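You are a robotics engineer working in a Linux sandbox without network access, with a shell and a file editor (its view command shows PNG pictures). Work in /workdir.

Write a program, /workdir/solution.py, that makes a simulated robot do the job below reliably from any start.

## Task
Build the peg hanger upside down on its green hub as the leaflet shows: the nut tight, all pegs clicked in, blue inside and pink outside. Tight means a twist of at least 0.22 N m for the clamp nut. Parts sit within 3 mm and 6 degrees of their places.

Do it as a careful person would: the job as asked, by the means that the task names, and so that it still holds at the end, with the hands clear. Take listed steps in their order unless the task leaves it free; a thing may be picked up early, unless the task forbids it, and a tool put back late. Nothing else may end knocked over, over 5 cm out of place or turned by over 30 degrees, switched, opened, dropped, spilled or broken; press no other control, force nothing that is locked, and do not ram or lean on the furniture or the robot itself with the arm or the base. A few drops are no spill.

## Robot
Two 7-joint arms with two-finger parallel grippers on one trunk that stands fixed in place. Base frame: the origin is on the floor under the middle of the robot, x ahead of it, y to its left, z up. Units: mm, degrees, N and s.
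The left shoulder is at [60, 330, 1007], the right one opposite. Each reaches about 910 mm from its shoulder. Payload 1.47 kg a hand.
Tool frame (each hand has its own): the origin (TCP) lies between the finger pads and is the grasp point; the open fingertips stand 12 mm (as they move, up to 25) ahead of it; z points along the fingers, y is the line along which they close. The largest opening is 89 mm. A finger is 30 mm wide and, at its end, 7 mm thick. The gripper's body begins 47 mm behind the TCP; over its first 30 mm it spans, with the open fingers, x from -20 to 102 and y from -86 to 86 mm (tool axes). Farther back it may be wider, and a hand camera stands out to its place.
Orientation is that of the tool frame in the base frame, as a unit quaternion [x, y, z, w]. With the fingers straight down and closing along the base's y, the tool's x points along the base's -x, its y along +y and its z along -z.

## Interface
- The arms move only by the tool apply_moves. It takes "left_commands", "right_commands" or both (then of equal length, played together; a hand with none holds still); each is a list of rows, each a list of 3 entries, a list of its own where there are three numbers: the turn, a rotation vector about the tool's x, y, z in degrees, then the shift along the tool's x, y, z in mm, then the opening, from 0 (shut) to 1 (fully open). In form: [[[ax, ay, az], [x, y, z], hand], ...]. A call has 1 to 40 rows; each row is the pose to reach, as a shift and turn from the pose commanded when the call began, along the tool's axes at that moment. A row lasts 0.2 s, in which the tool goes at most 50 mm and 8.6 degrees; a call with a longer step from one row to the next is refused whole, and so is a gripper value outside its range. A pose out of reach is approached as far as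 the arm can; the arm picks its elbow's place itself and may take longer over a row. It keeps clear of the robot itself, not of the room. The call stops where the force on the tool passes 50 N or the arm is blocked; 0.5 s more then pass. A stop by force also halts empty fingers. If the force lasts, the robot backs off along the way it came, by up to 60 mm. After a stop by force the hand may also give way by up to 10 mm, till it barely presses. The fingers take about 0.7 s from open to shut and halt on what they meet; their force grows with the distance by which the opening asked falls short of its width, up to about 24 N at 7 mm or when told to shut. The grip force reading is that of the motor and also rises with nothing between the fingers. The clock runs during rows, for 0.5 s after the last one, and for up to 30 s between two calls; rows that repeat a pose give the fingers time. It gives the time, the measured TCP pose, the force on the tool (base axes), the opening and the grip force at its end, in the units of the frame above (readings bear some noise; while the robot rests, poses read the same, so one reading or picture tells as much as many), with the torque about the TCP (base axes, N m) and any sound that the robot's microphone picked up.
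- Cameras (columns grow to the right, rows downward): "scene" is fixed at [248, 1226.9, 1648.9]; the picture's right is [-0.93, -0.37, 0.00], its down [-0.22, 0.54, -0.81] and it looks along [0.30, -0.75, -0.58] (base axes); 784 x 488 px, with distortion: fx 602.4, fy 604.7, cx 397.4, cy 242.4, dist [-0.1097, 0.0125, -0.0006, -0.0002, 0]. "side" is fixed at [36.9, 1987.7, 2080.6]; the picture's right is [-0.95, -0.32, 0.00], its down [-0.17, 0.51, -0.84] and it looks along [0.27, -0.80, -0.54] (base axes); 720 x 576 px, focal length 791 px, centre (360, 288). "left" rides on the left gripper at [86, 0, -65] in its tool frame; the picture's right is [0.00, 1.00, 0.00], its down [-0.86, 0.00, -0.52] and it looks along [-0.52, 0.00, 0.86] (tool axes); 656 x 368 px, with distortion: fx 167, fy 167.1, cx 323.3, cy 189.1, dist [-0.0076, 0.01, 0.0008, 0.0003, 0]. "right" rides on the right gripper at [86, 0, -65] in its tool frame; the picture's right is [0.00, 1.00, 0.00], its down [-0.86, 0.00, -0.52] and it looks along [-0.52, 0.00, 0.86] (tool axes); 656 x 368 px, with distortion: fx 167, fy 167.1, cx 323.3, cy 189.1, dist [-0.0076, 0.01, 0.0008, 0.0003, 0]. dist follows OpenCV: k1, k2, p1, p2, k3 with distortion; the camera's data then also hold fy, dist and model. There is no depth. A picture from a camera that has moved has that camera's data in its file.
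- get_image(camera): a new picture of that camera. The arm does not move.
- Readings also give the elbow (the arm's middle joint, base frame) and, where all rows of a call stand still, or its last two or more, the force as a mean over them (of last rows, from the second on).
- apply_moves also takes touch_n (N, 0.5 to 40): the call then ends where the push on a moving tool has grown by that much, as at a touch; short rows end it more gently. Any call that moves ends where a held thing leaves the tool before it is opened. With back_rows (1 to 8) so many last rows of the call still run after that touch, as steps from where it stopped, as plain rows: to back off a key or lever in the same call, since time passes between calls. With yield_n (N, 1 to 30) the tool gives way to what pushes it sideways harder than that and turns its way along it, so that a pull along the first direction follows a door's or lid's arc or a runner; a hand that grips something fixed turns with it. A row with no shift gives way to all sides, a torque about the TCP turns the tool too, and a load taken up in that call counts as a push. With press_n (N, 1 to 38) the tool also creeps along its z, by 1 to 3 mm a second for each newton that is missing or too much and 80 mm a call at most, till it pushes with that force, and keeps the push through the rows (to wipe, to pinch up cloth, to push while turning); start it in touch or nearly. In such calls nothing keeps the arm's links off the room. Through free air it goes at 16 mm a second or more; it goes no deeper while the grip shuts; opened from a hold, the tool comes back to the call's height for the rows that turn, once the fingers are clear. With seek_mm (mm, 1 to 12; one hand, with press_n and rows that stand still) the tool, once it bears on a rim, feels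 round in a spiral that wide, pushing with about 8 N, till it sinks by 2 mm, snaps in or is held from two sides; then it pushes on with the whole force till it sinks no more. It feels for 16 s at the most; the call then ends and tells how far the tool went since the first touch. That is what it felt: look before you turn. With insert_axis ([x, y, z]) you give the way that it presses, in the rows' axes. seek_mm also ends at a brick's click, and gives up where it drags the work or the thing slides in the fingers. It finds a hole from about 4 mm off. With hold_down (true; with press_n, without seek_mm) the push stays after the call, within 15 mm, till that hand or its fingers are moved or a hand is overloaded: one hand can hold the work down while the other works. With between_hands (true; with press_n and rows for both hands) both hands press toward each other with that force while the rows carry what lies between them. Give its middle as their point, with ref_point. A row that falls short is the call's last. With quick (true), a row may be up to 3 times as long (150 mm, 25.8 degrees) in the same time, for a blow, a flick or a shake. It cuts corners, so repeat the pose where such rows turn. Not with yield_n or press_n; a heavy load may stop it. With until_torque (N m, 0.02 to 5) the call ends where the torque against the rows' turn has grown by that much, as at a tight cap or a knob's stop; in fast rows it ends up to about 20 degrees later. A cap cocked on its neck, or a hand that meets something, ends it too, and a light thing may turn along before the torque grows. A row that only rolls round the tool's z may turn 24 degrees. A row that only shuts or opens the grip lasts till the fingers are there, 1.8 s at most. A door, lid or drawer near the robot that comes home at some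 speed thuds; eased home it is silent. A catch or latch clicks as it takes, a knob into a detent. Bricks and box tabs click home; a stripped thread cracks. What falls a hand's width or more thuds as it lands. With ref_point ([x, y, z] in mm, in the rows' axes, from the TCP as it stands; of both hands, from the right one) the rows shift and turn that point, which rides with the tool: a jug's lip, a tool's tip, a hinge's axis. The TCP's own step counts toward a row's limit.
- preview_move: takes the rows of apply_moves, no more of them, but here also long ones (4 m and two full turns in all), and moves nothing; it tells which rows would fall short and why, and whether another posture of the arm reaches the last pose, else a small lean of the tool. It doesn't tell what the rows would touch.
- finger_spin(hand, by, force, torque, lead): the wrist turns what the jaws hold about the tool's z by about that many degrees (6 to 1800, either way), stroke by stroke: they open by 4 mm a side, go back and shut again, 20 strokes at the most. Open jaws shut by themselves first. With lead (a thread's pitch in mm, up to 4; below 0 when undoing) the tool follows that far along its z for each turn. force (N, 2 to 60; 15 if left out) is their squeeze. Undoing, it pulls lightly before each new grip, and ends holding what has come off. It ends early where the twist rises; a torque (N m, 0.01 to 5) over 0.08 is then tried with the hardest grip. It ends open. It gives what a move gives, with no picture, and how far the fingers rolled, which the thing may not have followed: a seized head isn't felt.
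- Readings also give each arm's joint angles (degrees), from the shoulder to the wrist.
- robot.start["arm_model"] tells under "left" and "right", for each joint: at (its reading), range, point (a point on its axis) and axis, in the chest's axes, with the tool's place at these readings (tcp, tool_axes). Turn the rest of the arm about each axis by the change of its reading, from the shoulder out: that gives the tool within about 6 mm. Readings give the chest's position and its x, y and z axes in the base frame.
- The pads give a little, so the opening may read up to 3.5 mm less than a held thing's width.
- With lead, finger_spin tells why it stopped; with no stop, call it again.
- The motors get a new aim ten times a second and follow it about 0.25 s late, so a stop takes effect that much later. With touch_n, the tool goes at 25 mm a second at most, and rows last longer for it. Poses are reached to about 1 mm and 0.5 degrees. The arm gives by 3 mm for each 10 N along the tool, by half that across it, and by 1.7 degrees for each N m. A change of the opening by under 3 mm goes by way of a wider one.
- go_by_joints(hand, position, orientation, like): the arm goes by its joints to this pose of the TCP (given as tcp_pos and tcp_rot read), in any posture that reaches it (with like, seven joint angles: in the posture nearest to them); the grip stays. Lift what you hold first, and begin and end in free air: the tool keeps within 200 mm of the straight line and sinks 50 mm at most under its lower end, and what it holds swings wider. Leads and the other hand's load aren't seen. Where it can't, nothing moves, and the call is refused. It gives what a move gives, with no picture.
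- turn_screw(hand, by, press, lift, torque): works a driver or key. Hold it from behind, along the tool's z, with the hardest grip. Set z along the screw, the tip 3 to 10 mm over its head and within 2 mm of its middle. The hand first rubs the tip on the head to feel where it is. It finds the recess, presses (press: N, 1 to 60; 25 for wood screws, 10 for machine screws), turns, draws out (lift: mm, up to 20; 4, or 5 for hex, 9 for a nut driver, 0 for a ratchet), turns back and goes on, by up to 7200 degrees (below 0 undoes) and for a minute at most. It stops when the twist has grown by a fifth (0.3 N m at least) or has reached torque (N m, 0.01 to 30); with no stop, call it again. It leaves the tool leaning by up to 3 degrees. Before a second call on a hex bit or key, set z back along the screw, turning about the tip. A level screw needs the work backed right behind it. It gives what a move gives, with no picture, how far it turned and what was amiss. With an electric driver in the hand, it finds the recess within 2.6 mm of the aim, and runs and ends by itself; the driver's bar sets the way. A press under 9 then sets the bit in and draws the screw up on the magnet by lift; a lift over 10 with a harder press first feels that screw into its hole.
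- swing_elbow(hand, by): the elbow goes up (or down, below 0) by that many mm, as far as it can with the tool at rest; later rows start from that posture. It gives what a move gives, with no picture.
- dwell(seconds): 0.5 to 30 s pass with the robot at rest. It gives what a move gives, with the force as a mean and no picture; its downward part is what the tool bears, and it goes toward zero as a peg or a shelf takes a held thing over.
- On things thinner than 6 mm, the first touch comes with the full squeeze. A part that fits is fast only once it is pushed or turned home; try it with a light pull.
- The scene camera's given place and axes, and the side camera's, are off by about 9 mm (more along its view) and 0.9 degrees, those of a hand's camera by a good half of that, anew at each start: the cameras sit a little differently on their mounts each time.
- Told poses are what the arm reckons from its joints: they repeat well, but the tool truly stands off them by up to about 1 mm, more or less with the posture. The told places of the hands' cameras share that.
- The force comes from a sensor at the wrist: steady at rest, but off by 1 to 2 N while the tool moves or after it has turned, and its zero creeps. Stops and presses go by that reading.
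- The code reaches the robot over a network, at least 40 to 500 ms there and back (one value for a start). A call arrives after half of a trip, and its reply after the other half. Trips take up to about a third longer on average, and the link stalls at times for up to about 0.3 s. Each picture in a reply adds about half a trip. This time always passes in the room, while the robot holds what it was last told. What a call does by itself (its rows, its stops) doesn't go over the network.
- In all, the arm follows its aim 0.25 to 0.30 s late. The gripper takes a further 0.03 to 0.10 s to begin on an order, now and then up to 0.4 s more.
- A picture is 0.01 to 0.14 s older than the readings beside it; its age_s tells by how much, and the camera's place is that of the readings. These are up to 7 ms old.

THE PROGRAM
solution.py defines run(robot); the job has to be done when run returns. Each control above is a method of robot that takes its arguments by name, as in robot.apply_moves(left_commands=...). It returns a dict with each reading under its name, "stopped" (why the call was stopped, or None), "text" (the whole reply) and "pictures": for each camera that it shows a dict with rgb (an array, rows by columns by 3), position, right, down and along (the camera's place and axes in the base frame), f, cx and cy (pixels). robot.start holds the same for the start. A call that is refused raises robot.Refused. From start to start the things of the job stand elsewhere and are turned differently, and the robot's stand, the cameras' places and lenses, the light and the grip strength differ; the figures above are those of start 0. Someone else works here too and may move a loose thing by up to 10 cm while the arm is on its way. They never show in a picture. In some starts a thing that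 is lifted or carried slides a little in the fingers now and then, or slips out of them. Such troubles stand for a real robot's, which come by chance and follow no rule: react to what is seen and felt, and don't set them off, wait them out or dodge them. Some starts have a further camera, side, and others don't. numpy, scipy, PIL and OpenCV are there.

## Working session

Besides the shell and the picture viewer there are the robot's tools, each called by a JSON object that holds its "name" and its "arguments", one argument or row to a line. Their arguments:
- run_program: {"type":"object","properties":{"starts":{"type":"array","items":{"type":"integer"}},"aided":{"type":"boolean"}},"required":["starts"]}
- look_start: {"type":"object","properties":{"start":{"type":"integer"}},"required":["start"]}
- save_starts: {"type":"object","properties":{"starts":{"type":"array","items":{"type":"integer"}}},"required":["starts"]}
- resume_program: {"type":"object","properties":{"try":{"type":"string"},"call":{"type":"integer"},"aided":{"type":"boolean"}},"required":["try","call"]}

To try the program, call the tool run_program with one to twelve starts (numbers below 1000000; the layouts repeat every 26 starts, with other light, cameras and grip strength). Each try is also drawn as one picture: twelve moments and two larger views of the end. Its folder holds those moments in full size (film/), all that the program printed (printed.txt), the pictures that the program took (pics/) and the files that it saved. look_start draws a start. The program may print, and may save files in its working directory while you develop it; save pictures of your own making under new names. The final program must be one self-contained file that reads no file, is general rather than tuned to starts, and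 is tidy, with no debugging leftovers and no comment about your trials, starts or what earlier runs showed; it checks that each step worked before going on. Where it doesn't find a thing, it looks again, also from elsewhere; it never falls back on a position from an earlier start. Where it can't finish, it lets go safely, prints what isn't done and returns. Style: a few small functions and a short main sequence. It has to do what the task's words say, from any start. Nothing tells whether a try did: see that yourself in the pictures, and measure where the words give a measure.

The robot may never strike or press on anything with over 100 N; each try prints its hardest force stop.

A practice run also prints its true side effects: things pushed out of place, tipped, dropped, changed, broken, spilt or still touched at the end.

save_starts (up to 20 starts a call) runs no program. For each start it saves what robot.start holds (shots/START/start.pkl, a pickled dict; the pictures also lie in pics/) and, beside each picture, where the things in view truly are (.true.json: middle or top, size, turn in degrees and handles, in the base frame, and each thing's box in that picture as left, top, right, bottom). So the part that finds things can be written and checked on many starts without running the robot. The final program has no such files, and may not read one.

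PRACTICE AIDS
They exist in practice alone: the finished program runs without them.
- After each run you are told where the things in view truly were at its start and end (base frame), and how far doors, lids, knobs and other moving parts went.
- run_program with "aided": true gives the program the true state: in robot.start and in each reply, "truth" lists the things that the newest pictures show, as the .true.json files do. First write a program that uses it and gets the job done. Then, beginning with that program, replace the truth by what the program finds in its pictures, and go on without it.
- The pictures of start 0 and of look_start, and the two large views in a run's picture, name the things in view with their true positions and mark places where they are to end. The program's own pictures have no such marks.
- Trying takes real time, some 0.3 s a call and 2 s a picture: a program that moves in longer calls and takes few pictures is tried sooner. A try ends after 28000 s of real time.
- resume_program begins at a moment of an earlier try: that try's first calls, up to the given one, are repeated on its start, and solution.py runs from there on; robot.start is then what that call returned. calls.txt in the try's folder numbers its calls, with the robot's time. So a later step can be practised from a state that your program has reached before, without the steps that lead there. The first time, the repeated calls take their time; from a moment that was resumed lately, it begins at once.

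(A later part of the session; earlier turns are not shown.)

View /workdir/tmp/m0.png

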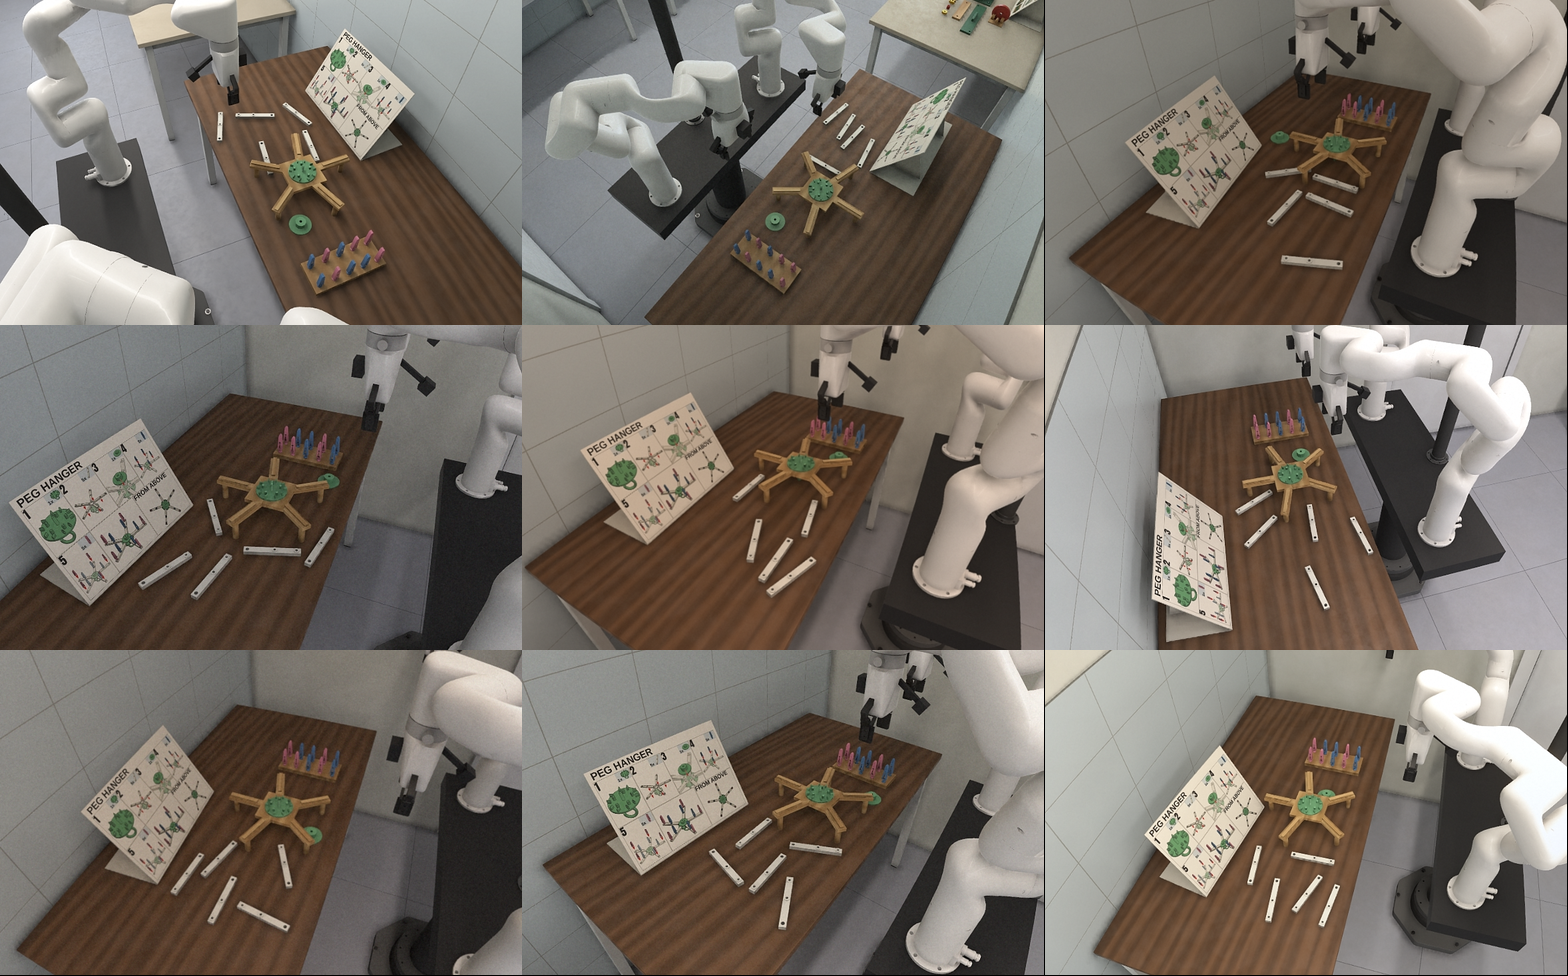

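View /workdir/tmp/m1.png

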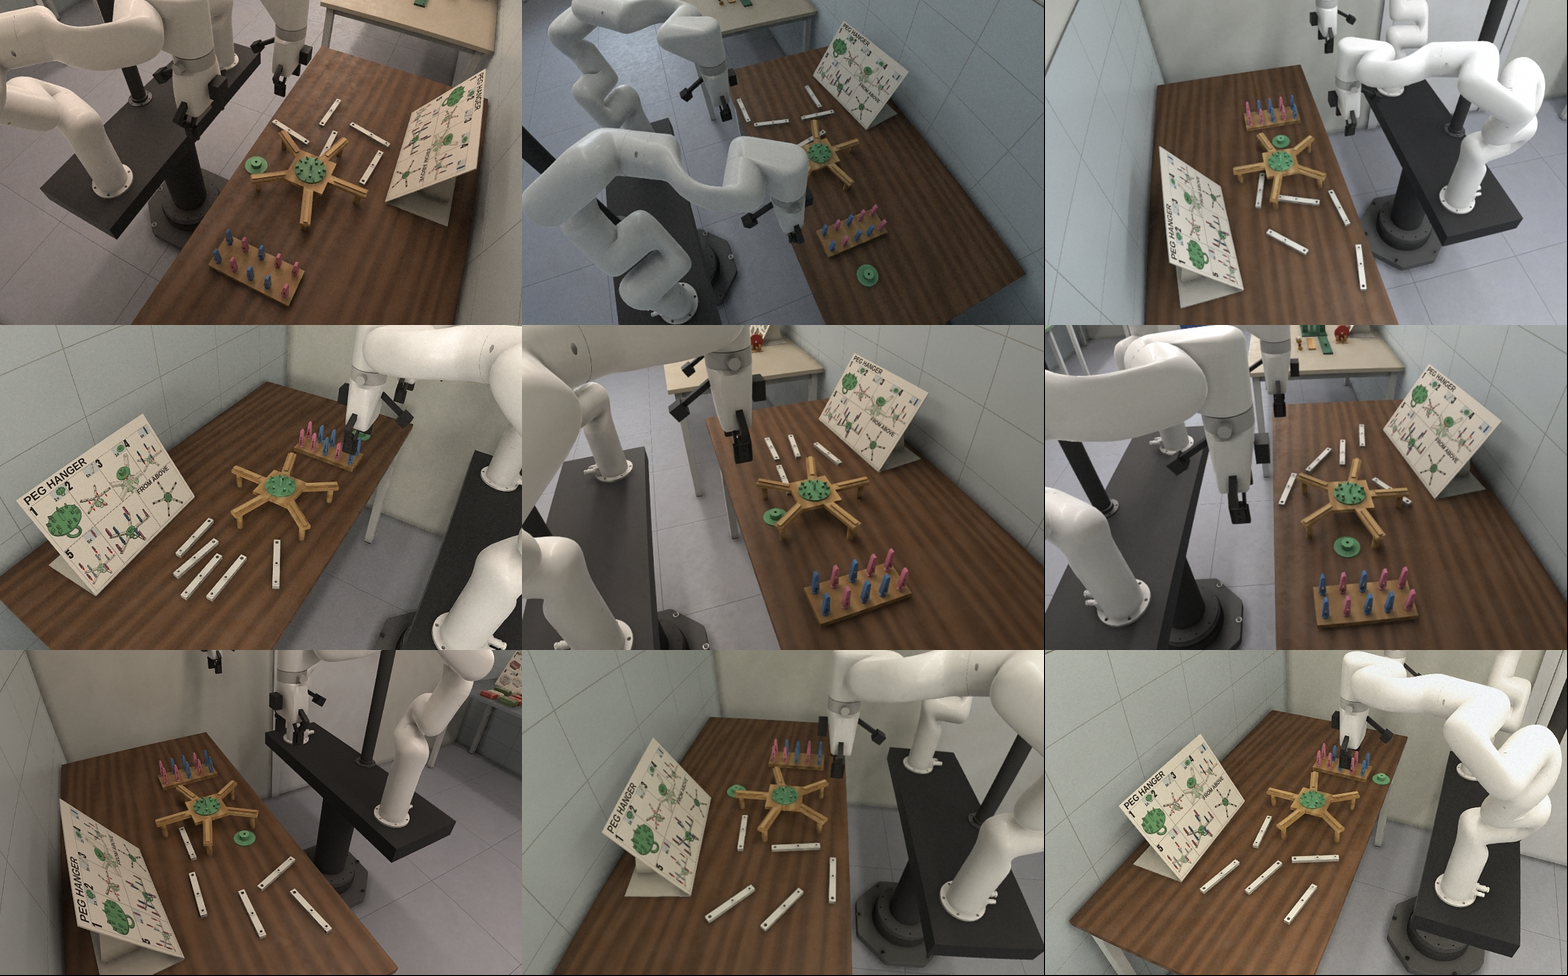

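```bash
cd /workdir; cat > lib0.py <<'EOF'
import numpy as np, pickle, cv2
from scipy.spatial.transform import Rotation as Rot

DOWN = np.diag([-1.0, 1.0, -1.0])
def down(yaw=0.0, tilt=0.0, roll=0.0):
    return Rot.from_euler('z', yaw, degrees=True).as_matrix() @ DOWN @ Rot.from_euler('yx', [tilt, roll], degrees=True).as_matrix()

class Hand:
    def __init__(s, robot, name):
        s.robot, s.name = robot, name
        s.take(robot.start); s.grip = 1.0; s.log = []
    def take(s, r):
        s.r = r
        s.p = np.array(r[s.name + '_tcp_pos'], float)
        s.R = Rot.from_quat(r[s.name + '_tcp_rot']).as_matrix()
        s.F = np.array(r[s.name + '_ft_force']); s.w = r[s.name + '_grip_width']
        return r
    def rows(s, rows, **k):
        return s.take(s.robot.apply_moves(**{s.name + '_commands': rows}, **k))
    def move(s, p, R=None, grip=None, step=45, turn=8, hold=0, **k):
        R = s.R if R is None else R
        if grip is not None: s.grip = grip
        d = s.R.T @ (np.array(p, float) - s.p)
        w = Rot.from_matrix(s.R.T @ R).as_rotvec(degrees=True)
        n = int(max(1, np.ceil(np.linalg.norm(d) / step), np.ceil(np.linalg.norm(w) / turn)))
        rows = [[list(w * i / n), list(d * i / n), s.grip] for i in range(1, n + 1)]
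        rows += [rows[-1]] * hold
        return s.rows(rows, **k)
    def shot(s, tag=''):
        r = s.robot.get_image(camera=s.name)
        pic = r['pictures'][s.name]
        s.log.append(dict(tag=tag, pic=pic, p=s.p.copy(), R=s.R.copy(), w=s.w))
        return pic
    def save(s):
        pickle.dump(s.log, open(s.name + '_log.pkl', 'wb'))
EOF
cat lib0.py > solution.py; cat >> solution.py <<'EOF'

def view(h, target, yaw, dist, tilt):
    R = down(yaw, tilt)
    along = R @ np.array([-0.5175, 0, 0.8557])
    p = np.array(target) - along * dist - R @ np.array([86, 0, -65.])
    r = h.move(p, R, hold=2)
    print(np.round(p, 1), r['text'] if len(h.log) < 2 else (h.p, r['stopped'], r['t'], list(r['pictures'])))
    h.shot(str((target, yaw, dist, tilt)))

def run(robot):
    L, Rr = Hand(robot, 'left'), Hand(robot, 'right')
    view(L, (650, 80, 780), 0, 300, 0)
    view(L, (650, 80, 780), 0, 250, 31)
    view(L, (650, 80, 780), 0, 160, 0)
    view(L, (650, 80, 780), 40, 160, 0)
    view(L, (650, 80, 780), -60, 160, 0)
    view(L, (650, 80, 780), 0, 110, 31)
    view(L, (650, 80, 780), 0, 250, 0)
    view(L, (597, 323, 734), 0, 250, 0)
    view(L, (597, 323, 734), 0, 130, 0)
    view(L, (597, 323, 734), 0, 100, 31)
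    view(L, (597, 323, 734), 0, 300, 0)
    view(L, (900, 300, 850), 0, 200, -25)
    print(robot.get_image(camera='left')['text'])
    L.save()
    view(Rr, (600, -215, 780), 0, 300, 0)
    view(Rr, (560, -215, 780), 0, 160, 0)
    view(Rr, (560, -245, 780), 80, 160, 0)
    view(Rr, (588, -83, 780), 0, 160, 0)
    Rr.save()
EOF
```

```text
(no output)
```

{"name": "run_program", "arguments": {
  "starts": [0],
  "aided": true
}}

```text
start 0: the program ran to its end; ended at 45 s after 33 calls; force stops 0; side effects: none; picture: runs/003_start0/film.png
truly, at the start (base frame, mm): hanger arm middle [537.0, 418.0, 727.0], turned 44.0 degrees; hanger arm middle [597.0, 323.0, 727.0], turned 175.0 degrees; hanger arm middle [500.0, 210.0, 727.0], turned 75.0 degrees; hanger arm middle [718.0, 401.0, 727.0], turned 175.0 degrees; hanger arm middle [779.0, 285.0, 727.0], turned 51.0 degrees; swivel peg middle [532.0, -185.0, 767.0], turned 0.0 degrees; swivel peg middle [580.0, -185.0, 767.0], turned 0.0 degrees; swivel peg middle [628.0, -245.0, 767.0], turned 0.0 degrees; swivel peg middle [676.0, -185.0, 767.0], turned 0.0 degrees; swivel peg middle [532.0, -245.0, 767.0], turned 0.0 degrees; swivel peg middle [724.0, -245.0, 767.0], turned 0.0 degrees; swivel peg middle [628.0, -185.0, 767.0], turned 0.0 degrees; swivel peg middle [724.0, -185.0, 767.0], turned 0.0 degrees; swivel peg middle [676.0, -245.0, 767.0], turned 0.0 degrees; swivel peg middle [580.0, -245.0, 767.0], turned 0.0 degrees; clamp nut middle [588.0, -83.0, 731.0], turned 47.0 degrees
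truly, at the end (base frame, mm): hanger arm middle [537.0, 418.0, 727.0], turned 44.0 degrees; hanger arm middle [597.0, 323.0, 727.0], turned 175.0 degrees; hanger arm middle [500.0, 210.0, 727.0], turned 75.0 degrees; hanger arm middle [718.0, 401.0, 727.0], turned 175.0 degrees; hanger arm middle [779.0, 285.0, 727.0], turned 51.0 degrees; swivel peg middle [532.0, -185.0, 767.0], turned 0.0 degrees; swivel peg middle [580.0, -185.0, 767.0], turned 0.0 degrees; swivel peg middle [628.0, -245.0, 767.0], turned 0.0 degrees; swivel peg middle [676.0, -185.0, 767.0], turned 0.0 degrees; swivel peg middle [532.0, -245.0, 767.0], turned 0.0 degrees; swivel peg middle [724.0, -245.0, 767.0], turned 0.0 degrees; swivel peg middle [628.0, -185.0, 767.0], turned 0.0 degrees; swivel peg middle [724.0, -185.0, 767.0], turned 0.0 degrees; swivel peg middle [676.0, -245.0, 767.0], turned 0.0 degrees; swivel peg middle [580.0, -245.0, 767.0], turned 0.0 degrees; clamp nut middle [588.0, -83.0, 731.0], turned 47.0 degrees
ray([652.8,  80.1, 851.6]), None, 6.3, [])
[652.5  82.1 851.9] (array([653.2,  82. , 851.8]), None, 8.9, [])
[651.6  77.2 851.9] (array([649.5,  76.5, 851.3]), None, 13.3, [])
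[689.9  80.  790. ] (array([666.9,  78.2, 823.7]), None, 15.4, [])
[606.6  80.  928.9] (array([608.2,  81.2, 929.8]), None, 18.6, [])
[553.6 323.  882.9] (array([553.4, 323.2, 882.7]), None, 21.2, [])
[615.7 323.  780.2] (array([616. , 323.4, 780.3]), None, 23.3, [])
[637. 323. 734.] (array([637.4, 321.9, 738.1]), None, 25.6, [])
[527.8 323.  925.7] (array([527.3, 324.1, 921.2]), None, 28.1, [])
[839.3 300.  938.8] (array([839.7, 299.6, 938.6]), None, 31.0, [])
taken
[ 530.8 -215.   971.7] t: 35.3
left_tcp_pos: [839.8, 299.1, 938.8]
left_tcp_rot: [0.002, 0.976, 0.001, 0.216]
left_ft_force: [0.4, 0.4, 0.6]
left_mean force: [0.31, 0.16, 0.17]
left_ft_torque: [-0.06, 0.08, -0.02]
left_grip_width: 88.9
left_grip_force: 0.2
left_joint angles: [-26.2, 84.5, 105.3, 52.9, -106.0, 83.1, -154.3]
left_elbow: [343.0, 413.0, 1048.9]
right_tcp_pos: [530.5, -215.0, 971.4]
right_tcp_rot: [0.0, 1.0, 0.0, 0.0]
right_ft_force: [0.2, 0.1, 0.1]
right_mean force: [0.53, 0.68, 0.02]
right_ft_torque: [-0.01, 0.03, 0.0]
right_grip_width: 88.9
right_grip_force: 0.0
right_joint angles: [-88.1, -22.8, 92.5, 112.0, 24.6, 68.8, 175.3]
right_elbow: [108.9, -212.9, 1276.0]
right joints allow a turn about the tool's z of: [20.0, -360.0]
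chest position: [0.2, -0.1, 1007.1]
chest axes: [[1.0, 0.0001, 0.0], [-0.0001, 1.0, 0.0], [0.0, 0.0, 1.0]]
[ 563.2 -215.   851.9] t: 37.3
left_tcp_pos: [840.0, 299.0, 939.0]
left_tcp_rot: [0.002, 0.976, 0.001, 0.216]
left_ft_force: [0.4, 0.1, 0.2]
left_mean force: [0.34, 0.15, 0.26]
left_ft_torque: [0.0, 0.06, 0.0]
left_grip_width: 88.9
left_grip_force: 0.1
left_joint angles: [-26.2, 84.5, 105.3, 52.9, -106.0, 83.1, -154.3]
left_elbow: [343.0, 413.0, 1048.9]
right_tcp_pos: [563.8, -215.5, 851.9]
right_tcp_rot: [0.0, 1.0, 0.001, 0.0]
right_ft_force: [0.1, 0.6, -0.2]
right_mean force: [0.77, 0.51, -0.44]
right_ft_torque: [-0.09, 0.0, 0.0]
right_grip_width: 88.9
right_grip_force: 0.1
right_joint angles: [-105.6, -41.7, 108.2, 112.4, 46.0, 61.5, 161.9]
right_elbow: [164.2, -144.1, 1215.0]
right joints allow a turn about the tool's z of: [20.0, -360.0]
chest position: [0.2, -0.1, 1007.1]
chest axes: [[1.0, 0.0, 0.0], [0.0, 1.0, 0.0], [0.0, 0.0, 1.0]]
[ 560.6 -241.8  851.9] (array([ 560.5, -241.1,  852.4]), None, 41.0, [])
[591.2 -83.  851.9] (array([590.1, -83.3, 852.4]), None, 44.4, [])
```

```bash
cd /workdir; ls runs/003_start0 runs/003_start0/*/; cat runs/003_start0/calls.txt; head -c 2500 runs/003_start0/printed.txt
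```

```text
runs/003_start0:
calls.txt
film
film.png
left_log.pkl
pics
printed.txt
right_log.pkl
solution.py

runs/003_start0/film/:
00_0s.png
01_6s.png
02_6s.png
03_13s.png
04_19s.png
05_26s.png
06_26s.png
07_31s.png
08_37s.png
09_44s.png
10_44s.png
11_45s.png

runs/003_start0/pics/:
000_left.json
000_left.png
000_right.json
000_right.png
000_scene.json
000_scene.png
000_side.json
000_side.png
002_left.json
002_left.png
004_left.json
004_left.png
007_left.json
007_left.png
009_left.json
009_left.png
012_left.json
012_left.png
014_left.json
014_left.png
017_left.json
017_left.png
019_left.json
019_left.png
021_left.json
021_left.png
024_left.json
024_left.png
026_left.json
026_left.png
029_left.json
029_left.png
030_left.json
030_left.png
032_right.json
032_right.png
035_right.json
035_right.png
037_right.json
037_right.png
040_right.json
040_right.png
1 2.1 s apply_moves
2 2.3 s get_image
3 4.1 s apply_moves
4 4.3 s get_image
5 6.3 s apply_moves
6 6.5 s get_image
7 8.9 s apply_moves
8 9.1 s get_image
9 13.3 s apply_moves
10 13.5 s get_image
11 15.4 s apply_moves
12 15.6 s get_image
13 18.6 s apply_moves
14 18.8 s get_image
15 21.2 s apply_moves
16 21.4 s get_image
17 23.3 s apply_moves
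18 23.5 s get_image
19 25.6 s apply_moves
20 25.8 s get_image
21 28.1 s apply_moves
22 28.3 s get_image
23 31.0 s apply_moves
24 31.2 s get_image
25 31.5 s get_image
26 35.3 s apply_moves
27 35.5 s get_image
28 37.3 s apply_moves
29 37.5 s get_image
30 41.0 s apply_moves
31 41.2 s get_image
32 44.4 s apply_moves
33 44.6 s get_image
[580.8  80.  971.7] t: 2.1
left_tcp_pos: [580.9, 79.9, 971.6]
left_tcp_rot: [0.0, 1.0, 0.001, 0.0]
left_ft_force: [-0.1, -0.3, -0.3]
left_mean force: [0.28, -0.34, -0.18]
left_ft_torque: [0.05, -0.02, 0.0]
left_grip_width: 88.9
left_grip_force: 0.0
left_joint angles: [37.5, 21.4, -14.5, 89.0, 5.5, 70.4, -157.9]
left_elbow: [190.0, 245.9, 1260.9]
right_tcp_pos: [455.1, -662.0, 1065.0]
right_tcp_rot: [0.0, 1.0, 0.001, 0.0]
right_ft_force: [0.1, 0.2, 0.4]
right_mean force: [0.23, 0.42, 0.18]
right_ft_torque: [-0.03, 0.01, -0.01]
right_grip_width: 88.9
right_grip_force: 0.0
right_joint angles: [-13.8, 8.3, -28.8, 91.9, 4.1, 80.8, 137.0]
right_elbow: [138.9, -376.0, 1290.0]
left joints allow a turn about the tool's z of: [20.0, -360.0]
chest position: [0.2, -0.1, 1007.1]
chest axes: [[1.0, 0.0, 0.0], [0.0, 1.0, 0.0], [0.0, 0.0, 1.0]]
[689.5  80.  930. ] t: 4.1
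left_tcp_pos: [636.2, 79.7, 951.3]
left_tcp_rot: [0.0, 0.99, -0.001, -0.138]
left_ft_force: [-0.1, 0.2, 0.1]
left_ft_torque: [-0.04, -0.01, 0.0]
left_grip_width: 88.9
left_grip_force: 0.0
left_joint angles: [23.4, 59.9, -9.7, 26.7, 13.9, 108.6, -159.9]
left_elbow: [319.9, 227.0, 1109.0]
left hand out of reach, approached as far as the arm can: row 3 (row 3: the arm is stretched; short by 28.0 mm and 7.0 degrees)
right_tcp_pos: [455.2, -661.9, 1064.9]
right_tcp_rot: [0.0, 1.0, 0.001, 0.0]
right_ft_force: [0.4, 0.3, 0.1]
right_ft_torque: [-0.05, 0.06, 0.0]
right_grip_width: 88.9
right_grip_force: 0.1
right_joint angles: [-13.8, 8.3, -28.8, 91.9, 4.1, 80.8, 137.0]
right_elbow: [138.9, -376.0, 1290.0]
left joints allow a turn about the tool's z of: [10.0, -340.0]
chest position: [0.2, -0.1, 1007.1]
chest axes: [[1.0, 0.0, 0.0], [0.0, 1.0, 0.0], [0.0, 0.0, 1.0]]
[653.2  80.  851.9] (array([652.8,  80.1, 851.6]), None, 6.3, [])
[652.5  82.1 851.9] (array([653.2,  82. , 851.8]), None, 8.9, [])
[651.6  77.2 851.9] (array([649.5,  76.5, 851.3]), None, 13.3, [])
[689.9  80.  790. ] (array([666.9,  78.2, 823.7]), None, 15.4, [])
[606.6  80.  928.9] (array([608.2,  81.2, 929.8]), None, 18.6, [])
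[553.6 323.  882.9] (array([553.4, 323.2, 882.7]), None, 21.2, [])
[615.7 323.  780.2] (array([616. , 323.4, 780.3]), None, 23.3, [])
[637. 323. 734.] (array([637.4, 321.9, 738.1]), None, 25.6, [])
[527.8 323.  925.7] (array([527.3, 324.1, 921.2]), None, 28.1, [])
[839.3 300.  938.8] (array([839.7, 299.6, 938.6]), None, 31.0, [])
taken
[ 530.8 -215.   971.7] t: 35.3
left_tcp_pos: [839.8, 299.1, 938.8]
left_tcp_rot: [0.002, 0.
```

View /workdir/runs/003_start0/film.png

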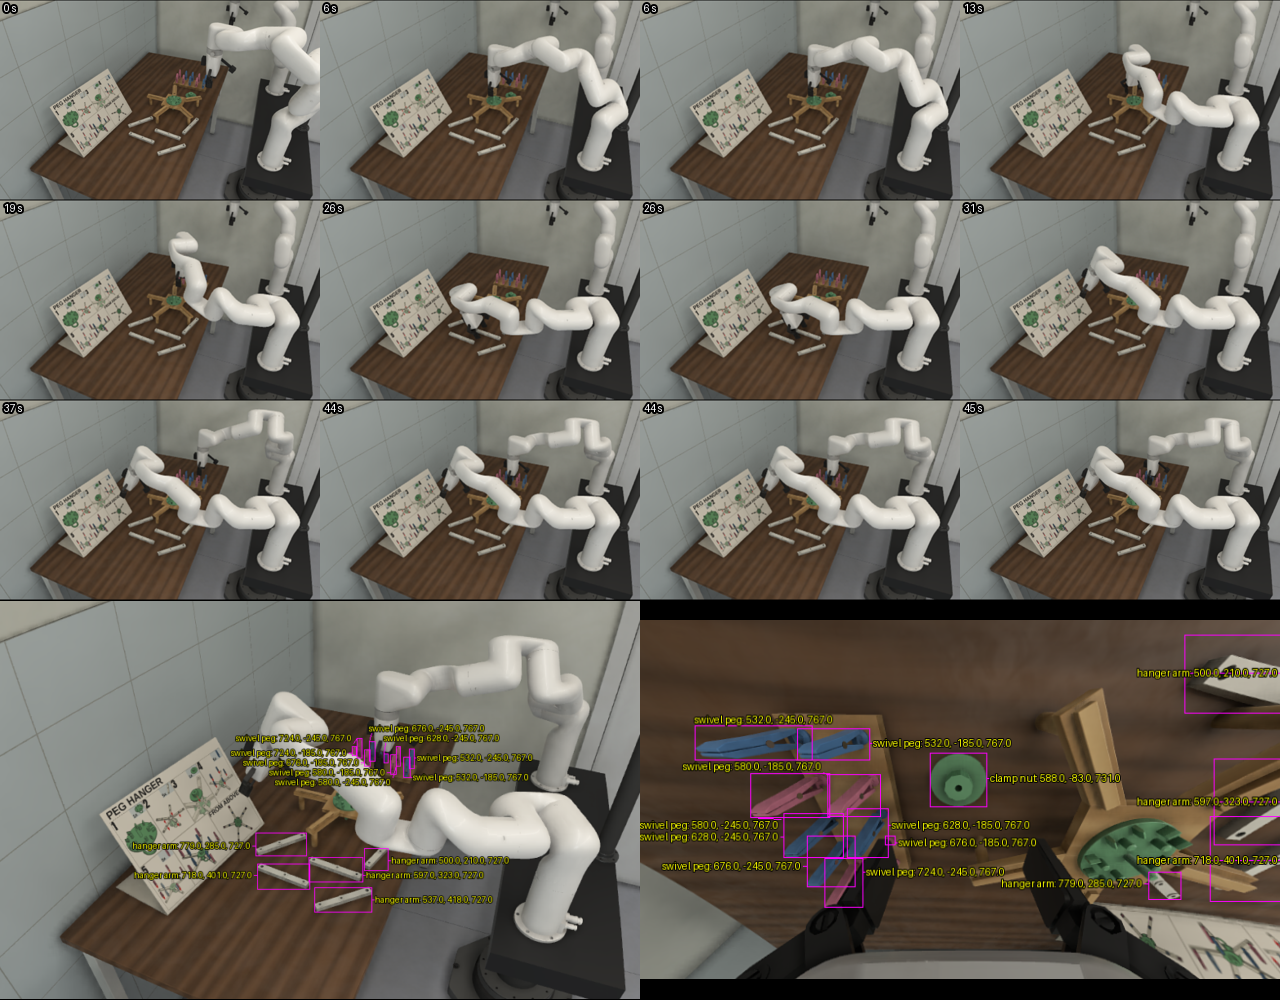

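```bash
cd /workdir; cat > mont.py <<'EOF'
import sys
from PIL import Image, ImageDraw
# usage: mont.py out cols scale [crop l,t,r,b] files...
out, cols, sc = sys.argv[1], int(sys.argv[2]), float(sys.argv[3])
fs = sys.argv[4:]; crop=None
if ',' in fs[0]: crop=tuple(map(int,fs[0].split(','))); fs=fs[1:]
ims=[Image.open(f).convert('RGB') for f in fs]
if crop: ims=[i.crop(crop) for i in ims]
ims=[i.resize((int(i.width*sc),int(i.height*sc)),Image.BICUBIC) for i in ims]
w=max(i.width for i in ims);h=max(i.height for i in ims)
W=Image.new('RGB',(w*cols,h*((len(ims)+cols-1)//cols)))
for k,i in enumerate(ims):
    ImageDraw.Draw(i).text((2,2),'/'.join(fs[k].split('/')[-1:]),fill=(255,255,0))
    W.paste(i,((k%cols)*w,(k//cols)*h))
W.save(out)
EOF
P=runs/003_start0/pics; python3 mont.py tmp/a.png 2 1.2 $P/002_left.png $P/007_left.png $P/009_left.png $P/012_left.png $P/014_left.png $P/021_left.png; python3 mont.py tmp/b.png 2 1.2 $P/024_left.png $P/029_left.png $P/032_right.png $P/035_right.png $P/037_right.png $P/040_right.png
```

```text
(no output)
```

View /workdir/tmp/a.png

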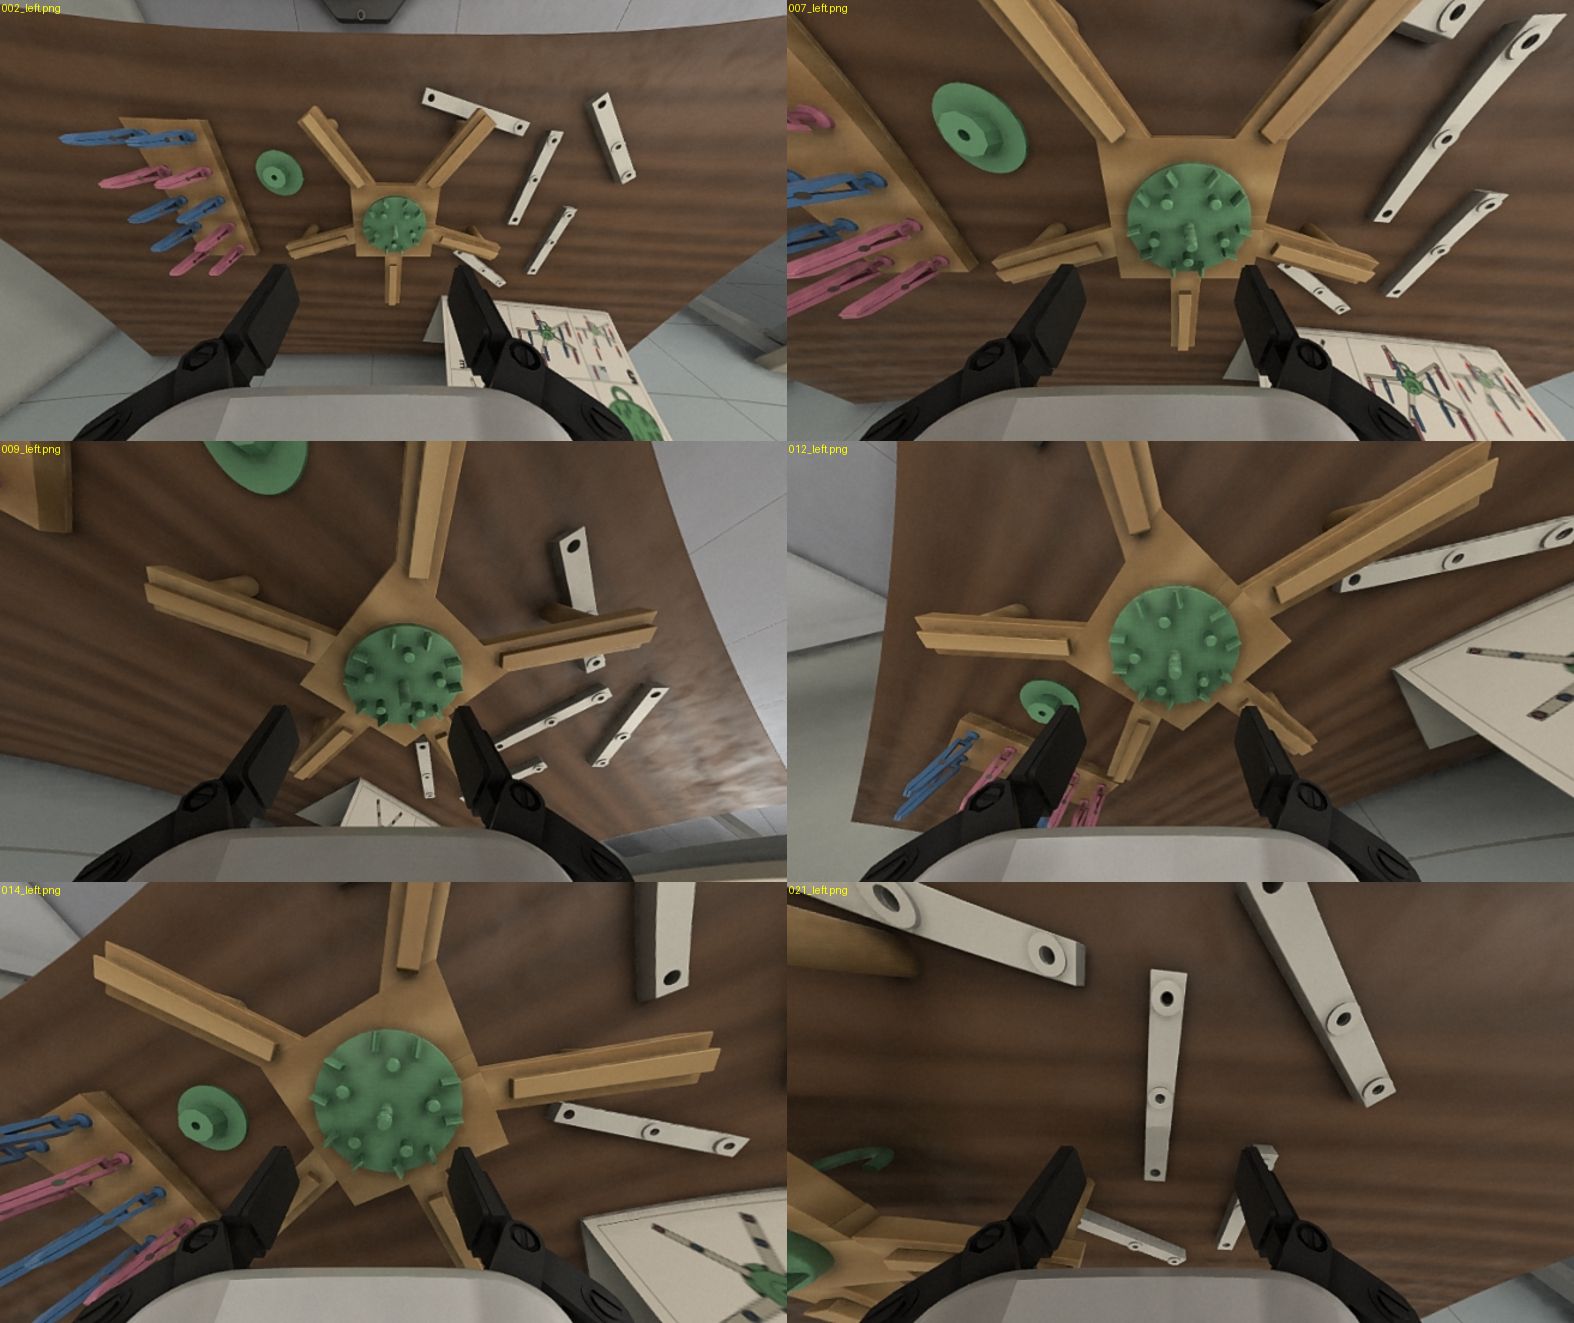

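View /workdir/tmp/b.png

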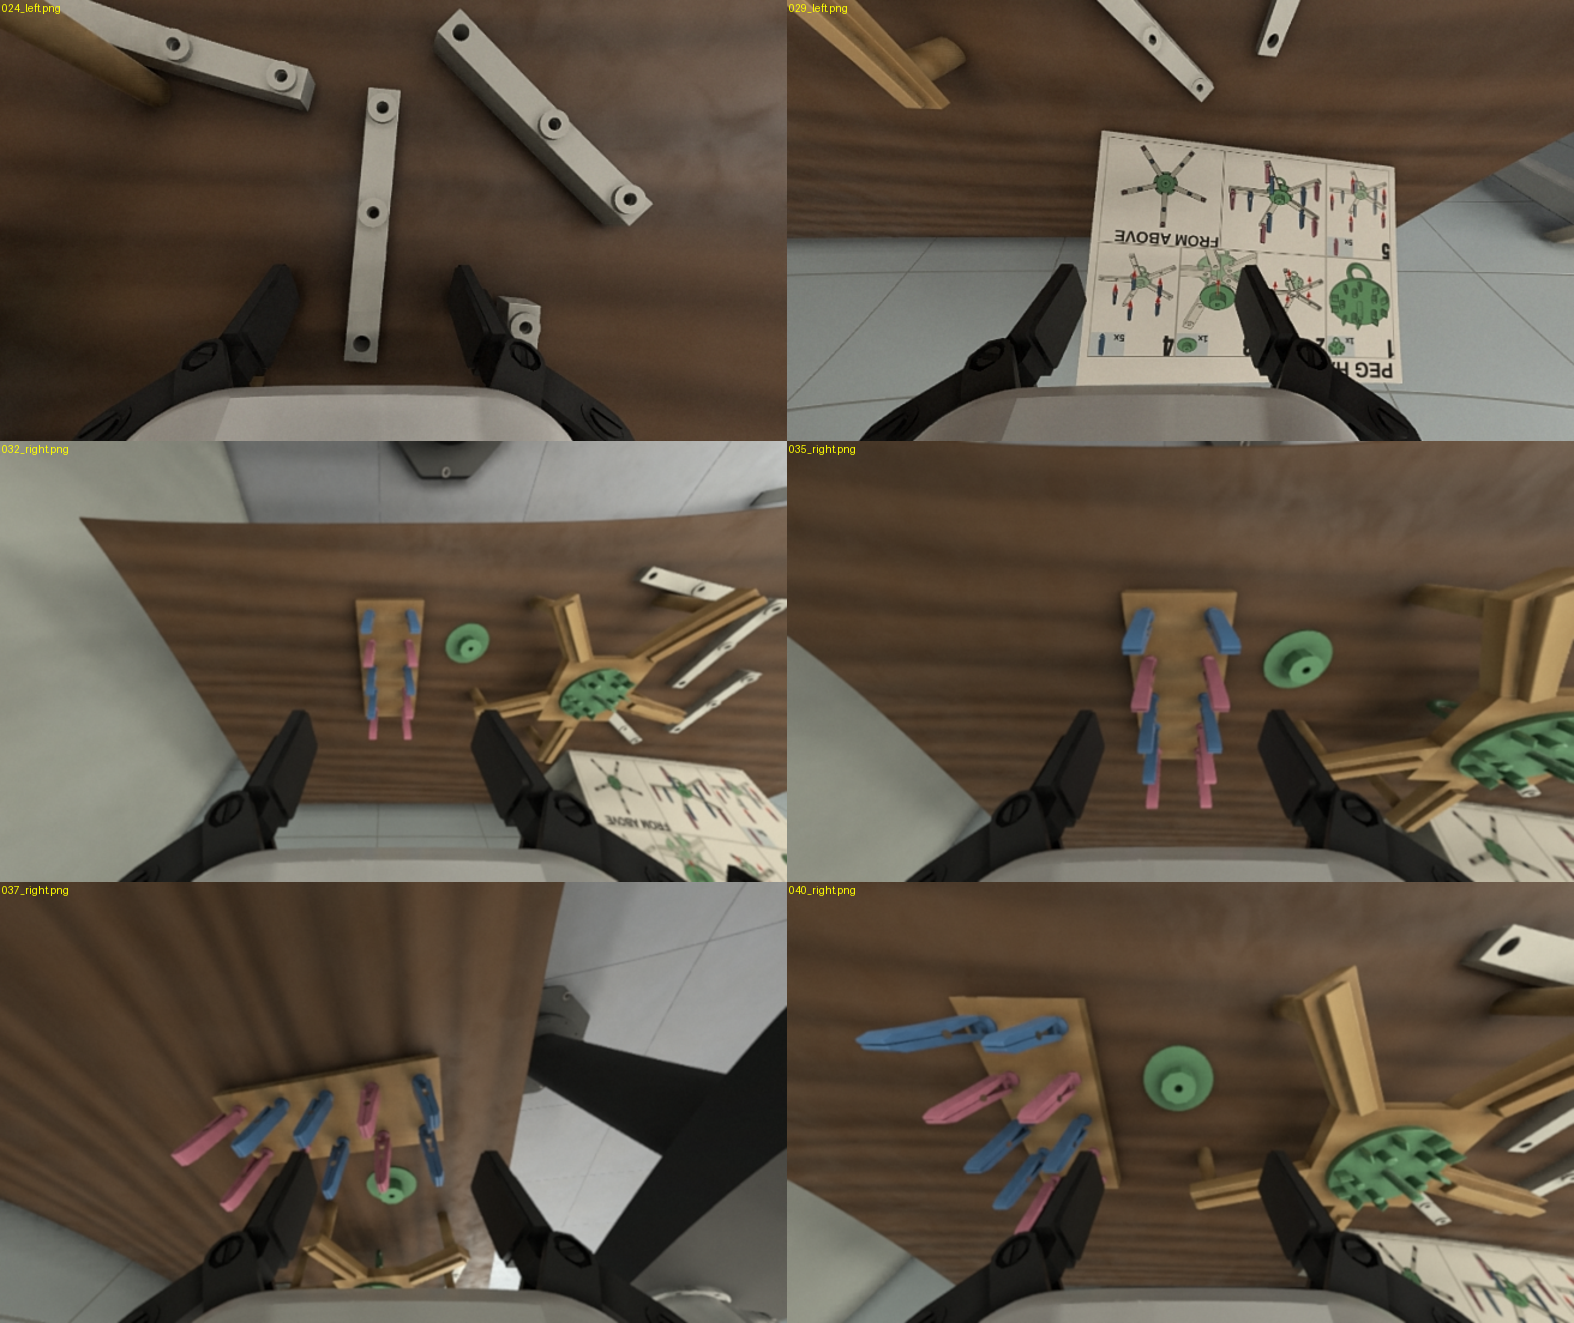

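```bash
cd /workdir; cat > geo.py <<'EOF'
import numpy as np, cv2, pickle
from scipy.spatial.transform import Rotation as Rot
class Cam:
    def __init__(s, pic, dp=(0,0,0), dr=(0,0,0)):
        s.rgb = pic['rgb']
        R = np.array([pic['right'], pic['down'], pic['along']], float).T
        u,_,v = np.linalg.svd(R); R = u@v
        s.p = np.array(pic['position'], float) + R @ np.array(dp, float)
        s.R = R @ Rot.from_rotvec(dr, degrees=True).as_matrix()
        s.f = np.array([pic['f'], pic.get('fy', pic['f'])]); s.c = np.array([pic['cx'], pic['cy']])
        s.k = np.array(pic.get('dist', np.zeros(5)), float)
    def distort(s, x, y):
        k1,k2,p1,p2,k3 = s.k; r2 = x*x+y*y
        g = 1+r2*(k1+r2*(k2+r2*k3))
        return x*g+2*p1*x*y+p2*(r2+2*x*x), y*g+p1*(r2+2*y*y)+2*p2*x*y
    def project(s, P):
        q = (np.asarray(P, float)-s.p) @ s.R
        z = np.maximum(q[...,2], 1e-3)
        x,y = s.distort(np.clip(q[...,0]/z,-2.6,2.6), np.clip(q[...,1]/z,-2.6,2.6))
        return np.stack([x,y],-1)*s.f+s.c
    def ray(s, uv):
        d = (np.asarray(uv, float)-s.c)/s.f; x = d.copy()
        for _ in range(30):
            x = x+0.7*(d-np.stack(s.distort(x[...,0],x[...,1]),-1))
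        v = np.concatenate([x, np.ones_like(x[...,:1])],-1) @ s.R.T
        return v/np.linalg.norm(v,axis=-1,keepdims=True)
    def on(s, uv, z):
        v = s.ray(uv); return s.p+v*((z-s.p[2])/v[...,2:])
    def sample(s, P, interp=cv2.INTER_CUBIC):
        uv = s.project(P).astype(np.float32)
        return cv2.remap(s.rgb, uv[...,0], uv[...,1], interp)
    def ortho(s, x0,x1,y0,y1,z,res):
        X,Y = np.meshgrid(np.arange(x0,x1,res), np.arange(y0,y1,res), indexing='ij')
        return s.sample(np.stack([X,Y,np.full_like(X,z)],-1))
def save(fn, im): cv2.imwrite(fn, np.ascontiguousarray(im[...,::-1]))
def tile(ims, cols):
    h=max(i.shape[0] for i in ims); w=max(i.shape[1] for i in ims)
    W=np.zeros((h*((len(ims)+cols-1)//cols), w*cols,3),np.uint8)
    for k,i in enumerate(ims):
        if i.ndim==2: i=np.dstack([i]*3)
        W[(k//cols)*h:(k//cols)*h+i.shape[0],(k%cols)*w:(k%cols)*w+i.shape[1]]=i
    return W
EOF
cat > t1.py <<'EOF'
from geo import *
from scipy.optimize import least_squares
L=pickle.load(open('runs/003_start0/left_log.pkl','rb'))
for l in L:
    c=Cam(l['pic']); print(l['tag'], np.round(l['R'].T@(c.p-l['p']),2), np.round(l['R'].T@c.R,3).ravel())
arms=[([537.0, 418.0], 44.0), ([597.0, 323.0], 175.0), ([500.0, 210.0], 75.0), ([718.0, 401.0], 175.0), ([779.0, 285.0], 51.0)]
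ims=[]
for i in (7,8,9):
    c=Cam(L[i]['pic'])
    for a,yaw in arms[:2]:
        u=np.array([np.cos(np.radians(yaw)),np.sin(np.radians(yaw)),0]); v=np.array([-u[1],u[0],0])
        S,T=np.meshgrid(np.arange(-90,90,.125),np.arange(-18,18,.125))
        ims.append(c.sample(np.array([*a,733])+S[...,None]*u+T[...,None]*v))
save('tmp/a.png',tile(ims[2:],1))
EOF
python3 t1.py; P=runs/003_start0/pics; python3 mont.py tmp/b.png 2 5 250,110,410,260 $P/007_left.png $P/014_left.png
```

```text
((650, 80, 780), 0, 300, 0) [ 86.4    0.83 -64.9 ] [ 0.001 -0.856 -0.518  1.     0.001 -0.     0.001 -0.518  0.856]
((650, 80, 780), 0, 250, 31) [ 86.99   0.65 -64.26] [ 0.001 -0.855 -0.519  1.     0.     0.001 -0.001 -0.519  0.855]
((650, 80, 780), 0, 160, 0) [ 86.5    0.88 -65.1 ] [ 0.002 -0.855 -0.518  1.     0.002  0.     0.001 -0.518  0.855]
((650, 80, 780), 40, 160, 0) [ 86.24   0.51 -64.74] [ 0.001 -0.855 -0.519  1.     0.     0.001 -0.001 -0.519  0.855]
((650, 80, 780), -60, 160, 0) [ 86.81   0.41 -65.14] [ 0.001 -0.856 -0.517  1.    -0.     0.002 -0.002 -0.517  0.856]
((650, 80, 780), 0, 110, 31) [ 86.41   0.79 -65.03] [ 0.001 -0.854 -0.52   1.     0.     0.001 -0.001 -0.52   0.854]
((650, 80, 780), 0, 250, 0) [ 86.53   0.61 -64.83] [ 0.001 -0.855 -0.519  1.     0.001  0.001 -0.    -0.519  0.855]
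((597, 323, 734), 0, 250, 0) [ 86.37   0.3  -65.17] [ 0.002 -0.856 -0.517  1.     0.001  0.001 -0.    -0.517  0.856]
((597, 323, 734), 0, 130, 0) [ 86.37   0.7  -65.17] [ 0.001 -0.856 -0.517  1.     0.001  0.001  0.    -0.517  0.856]
((597, 323, 734), 0, 100, 31) [ 86.68   0.61 -64.96] [ 0.002 -0.856 -0.517  1.     0.002  0.     0.001 -0.517  0.856]
((597, 323, 734), 0, 300, 0) [ 86.23   0.32 -65.23] [ 0.001 -0.855 -0.518  1.     0.001  0.001 -0.001 -0.518  0.855]
((900, 300, 850), 0, 200, -25) [ 8.599e+01 -1.000e-02 -6.528e+01] [-0.001 -0.856 -0.517  1.    -0.001 -0.    -0.    -0.517  0.856]
```

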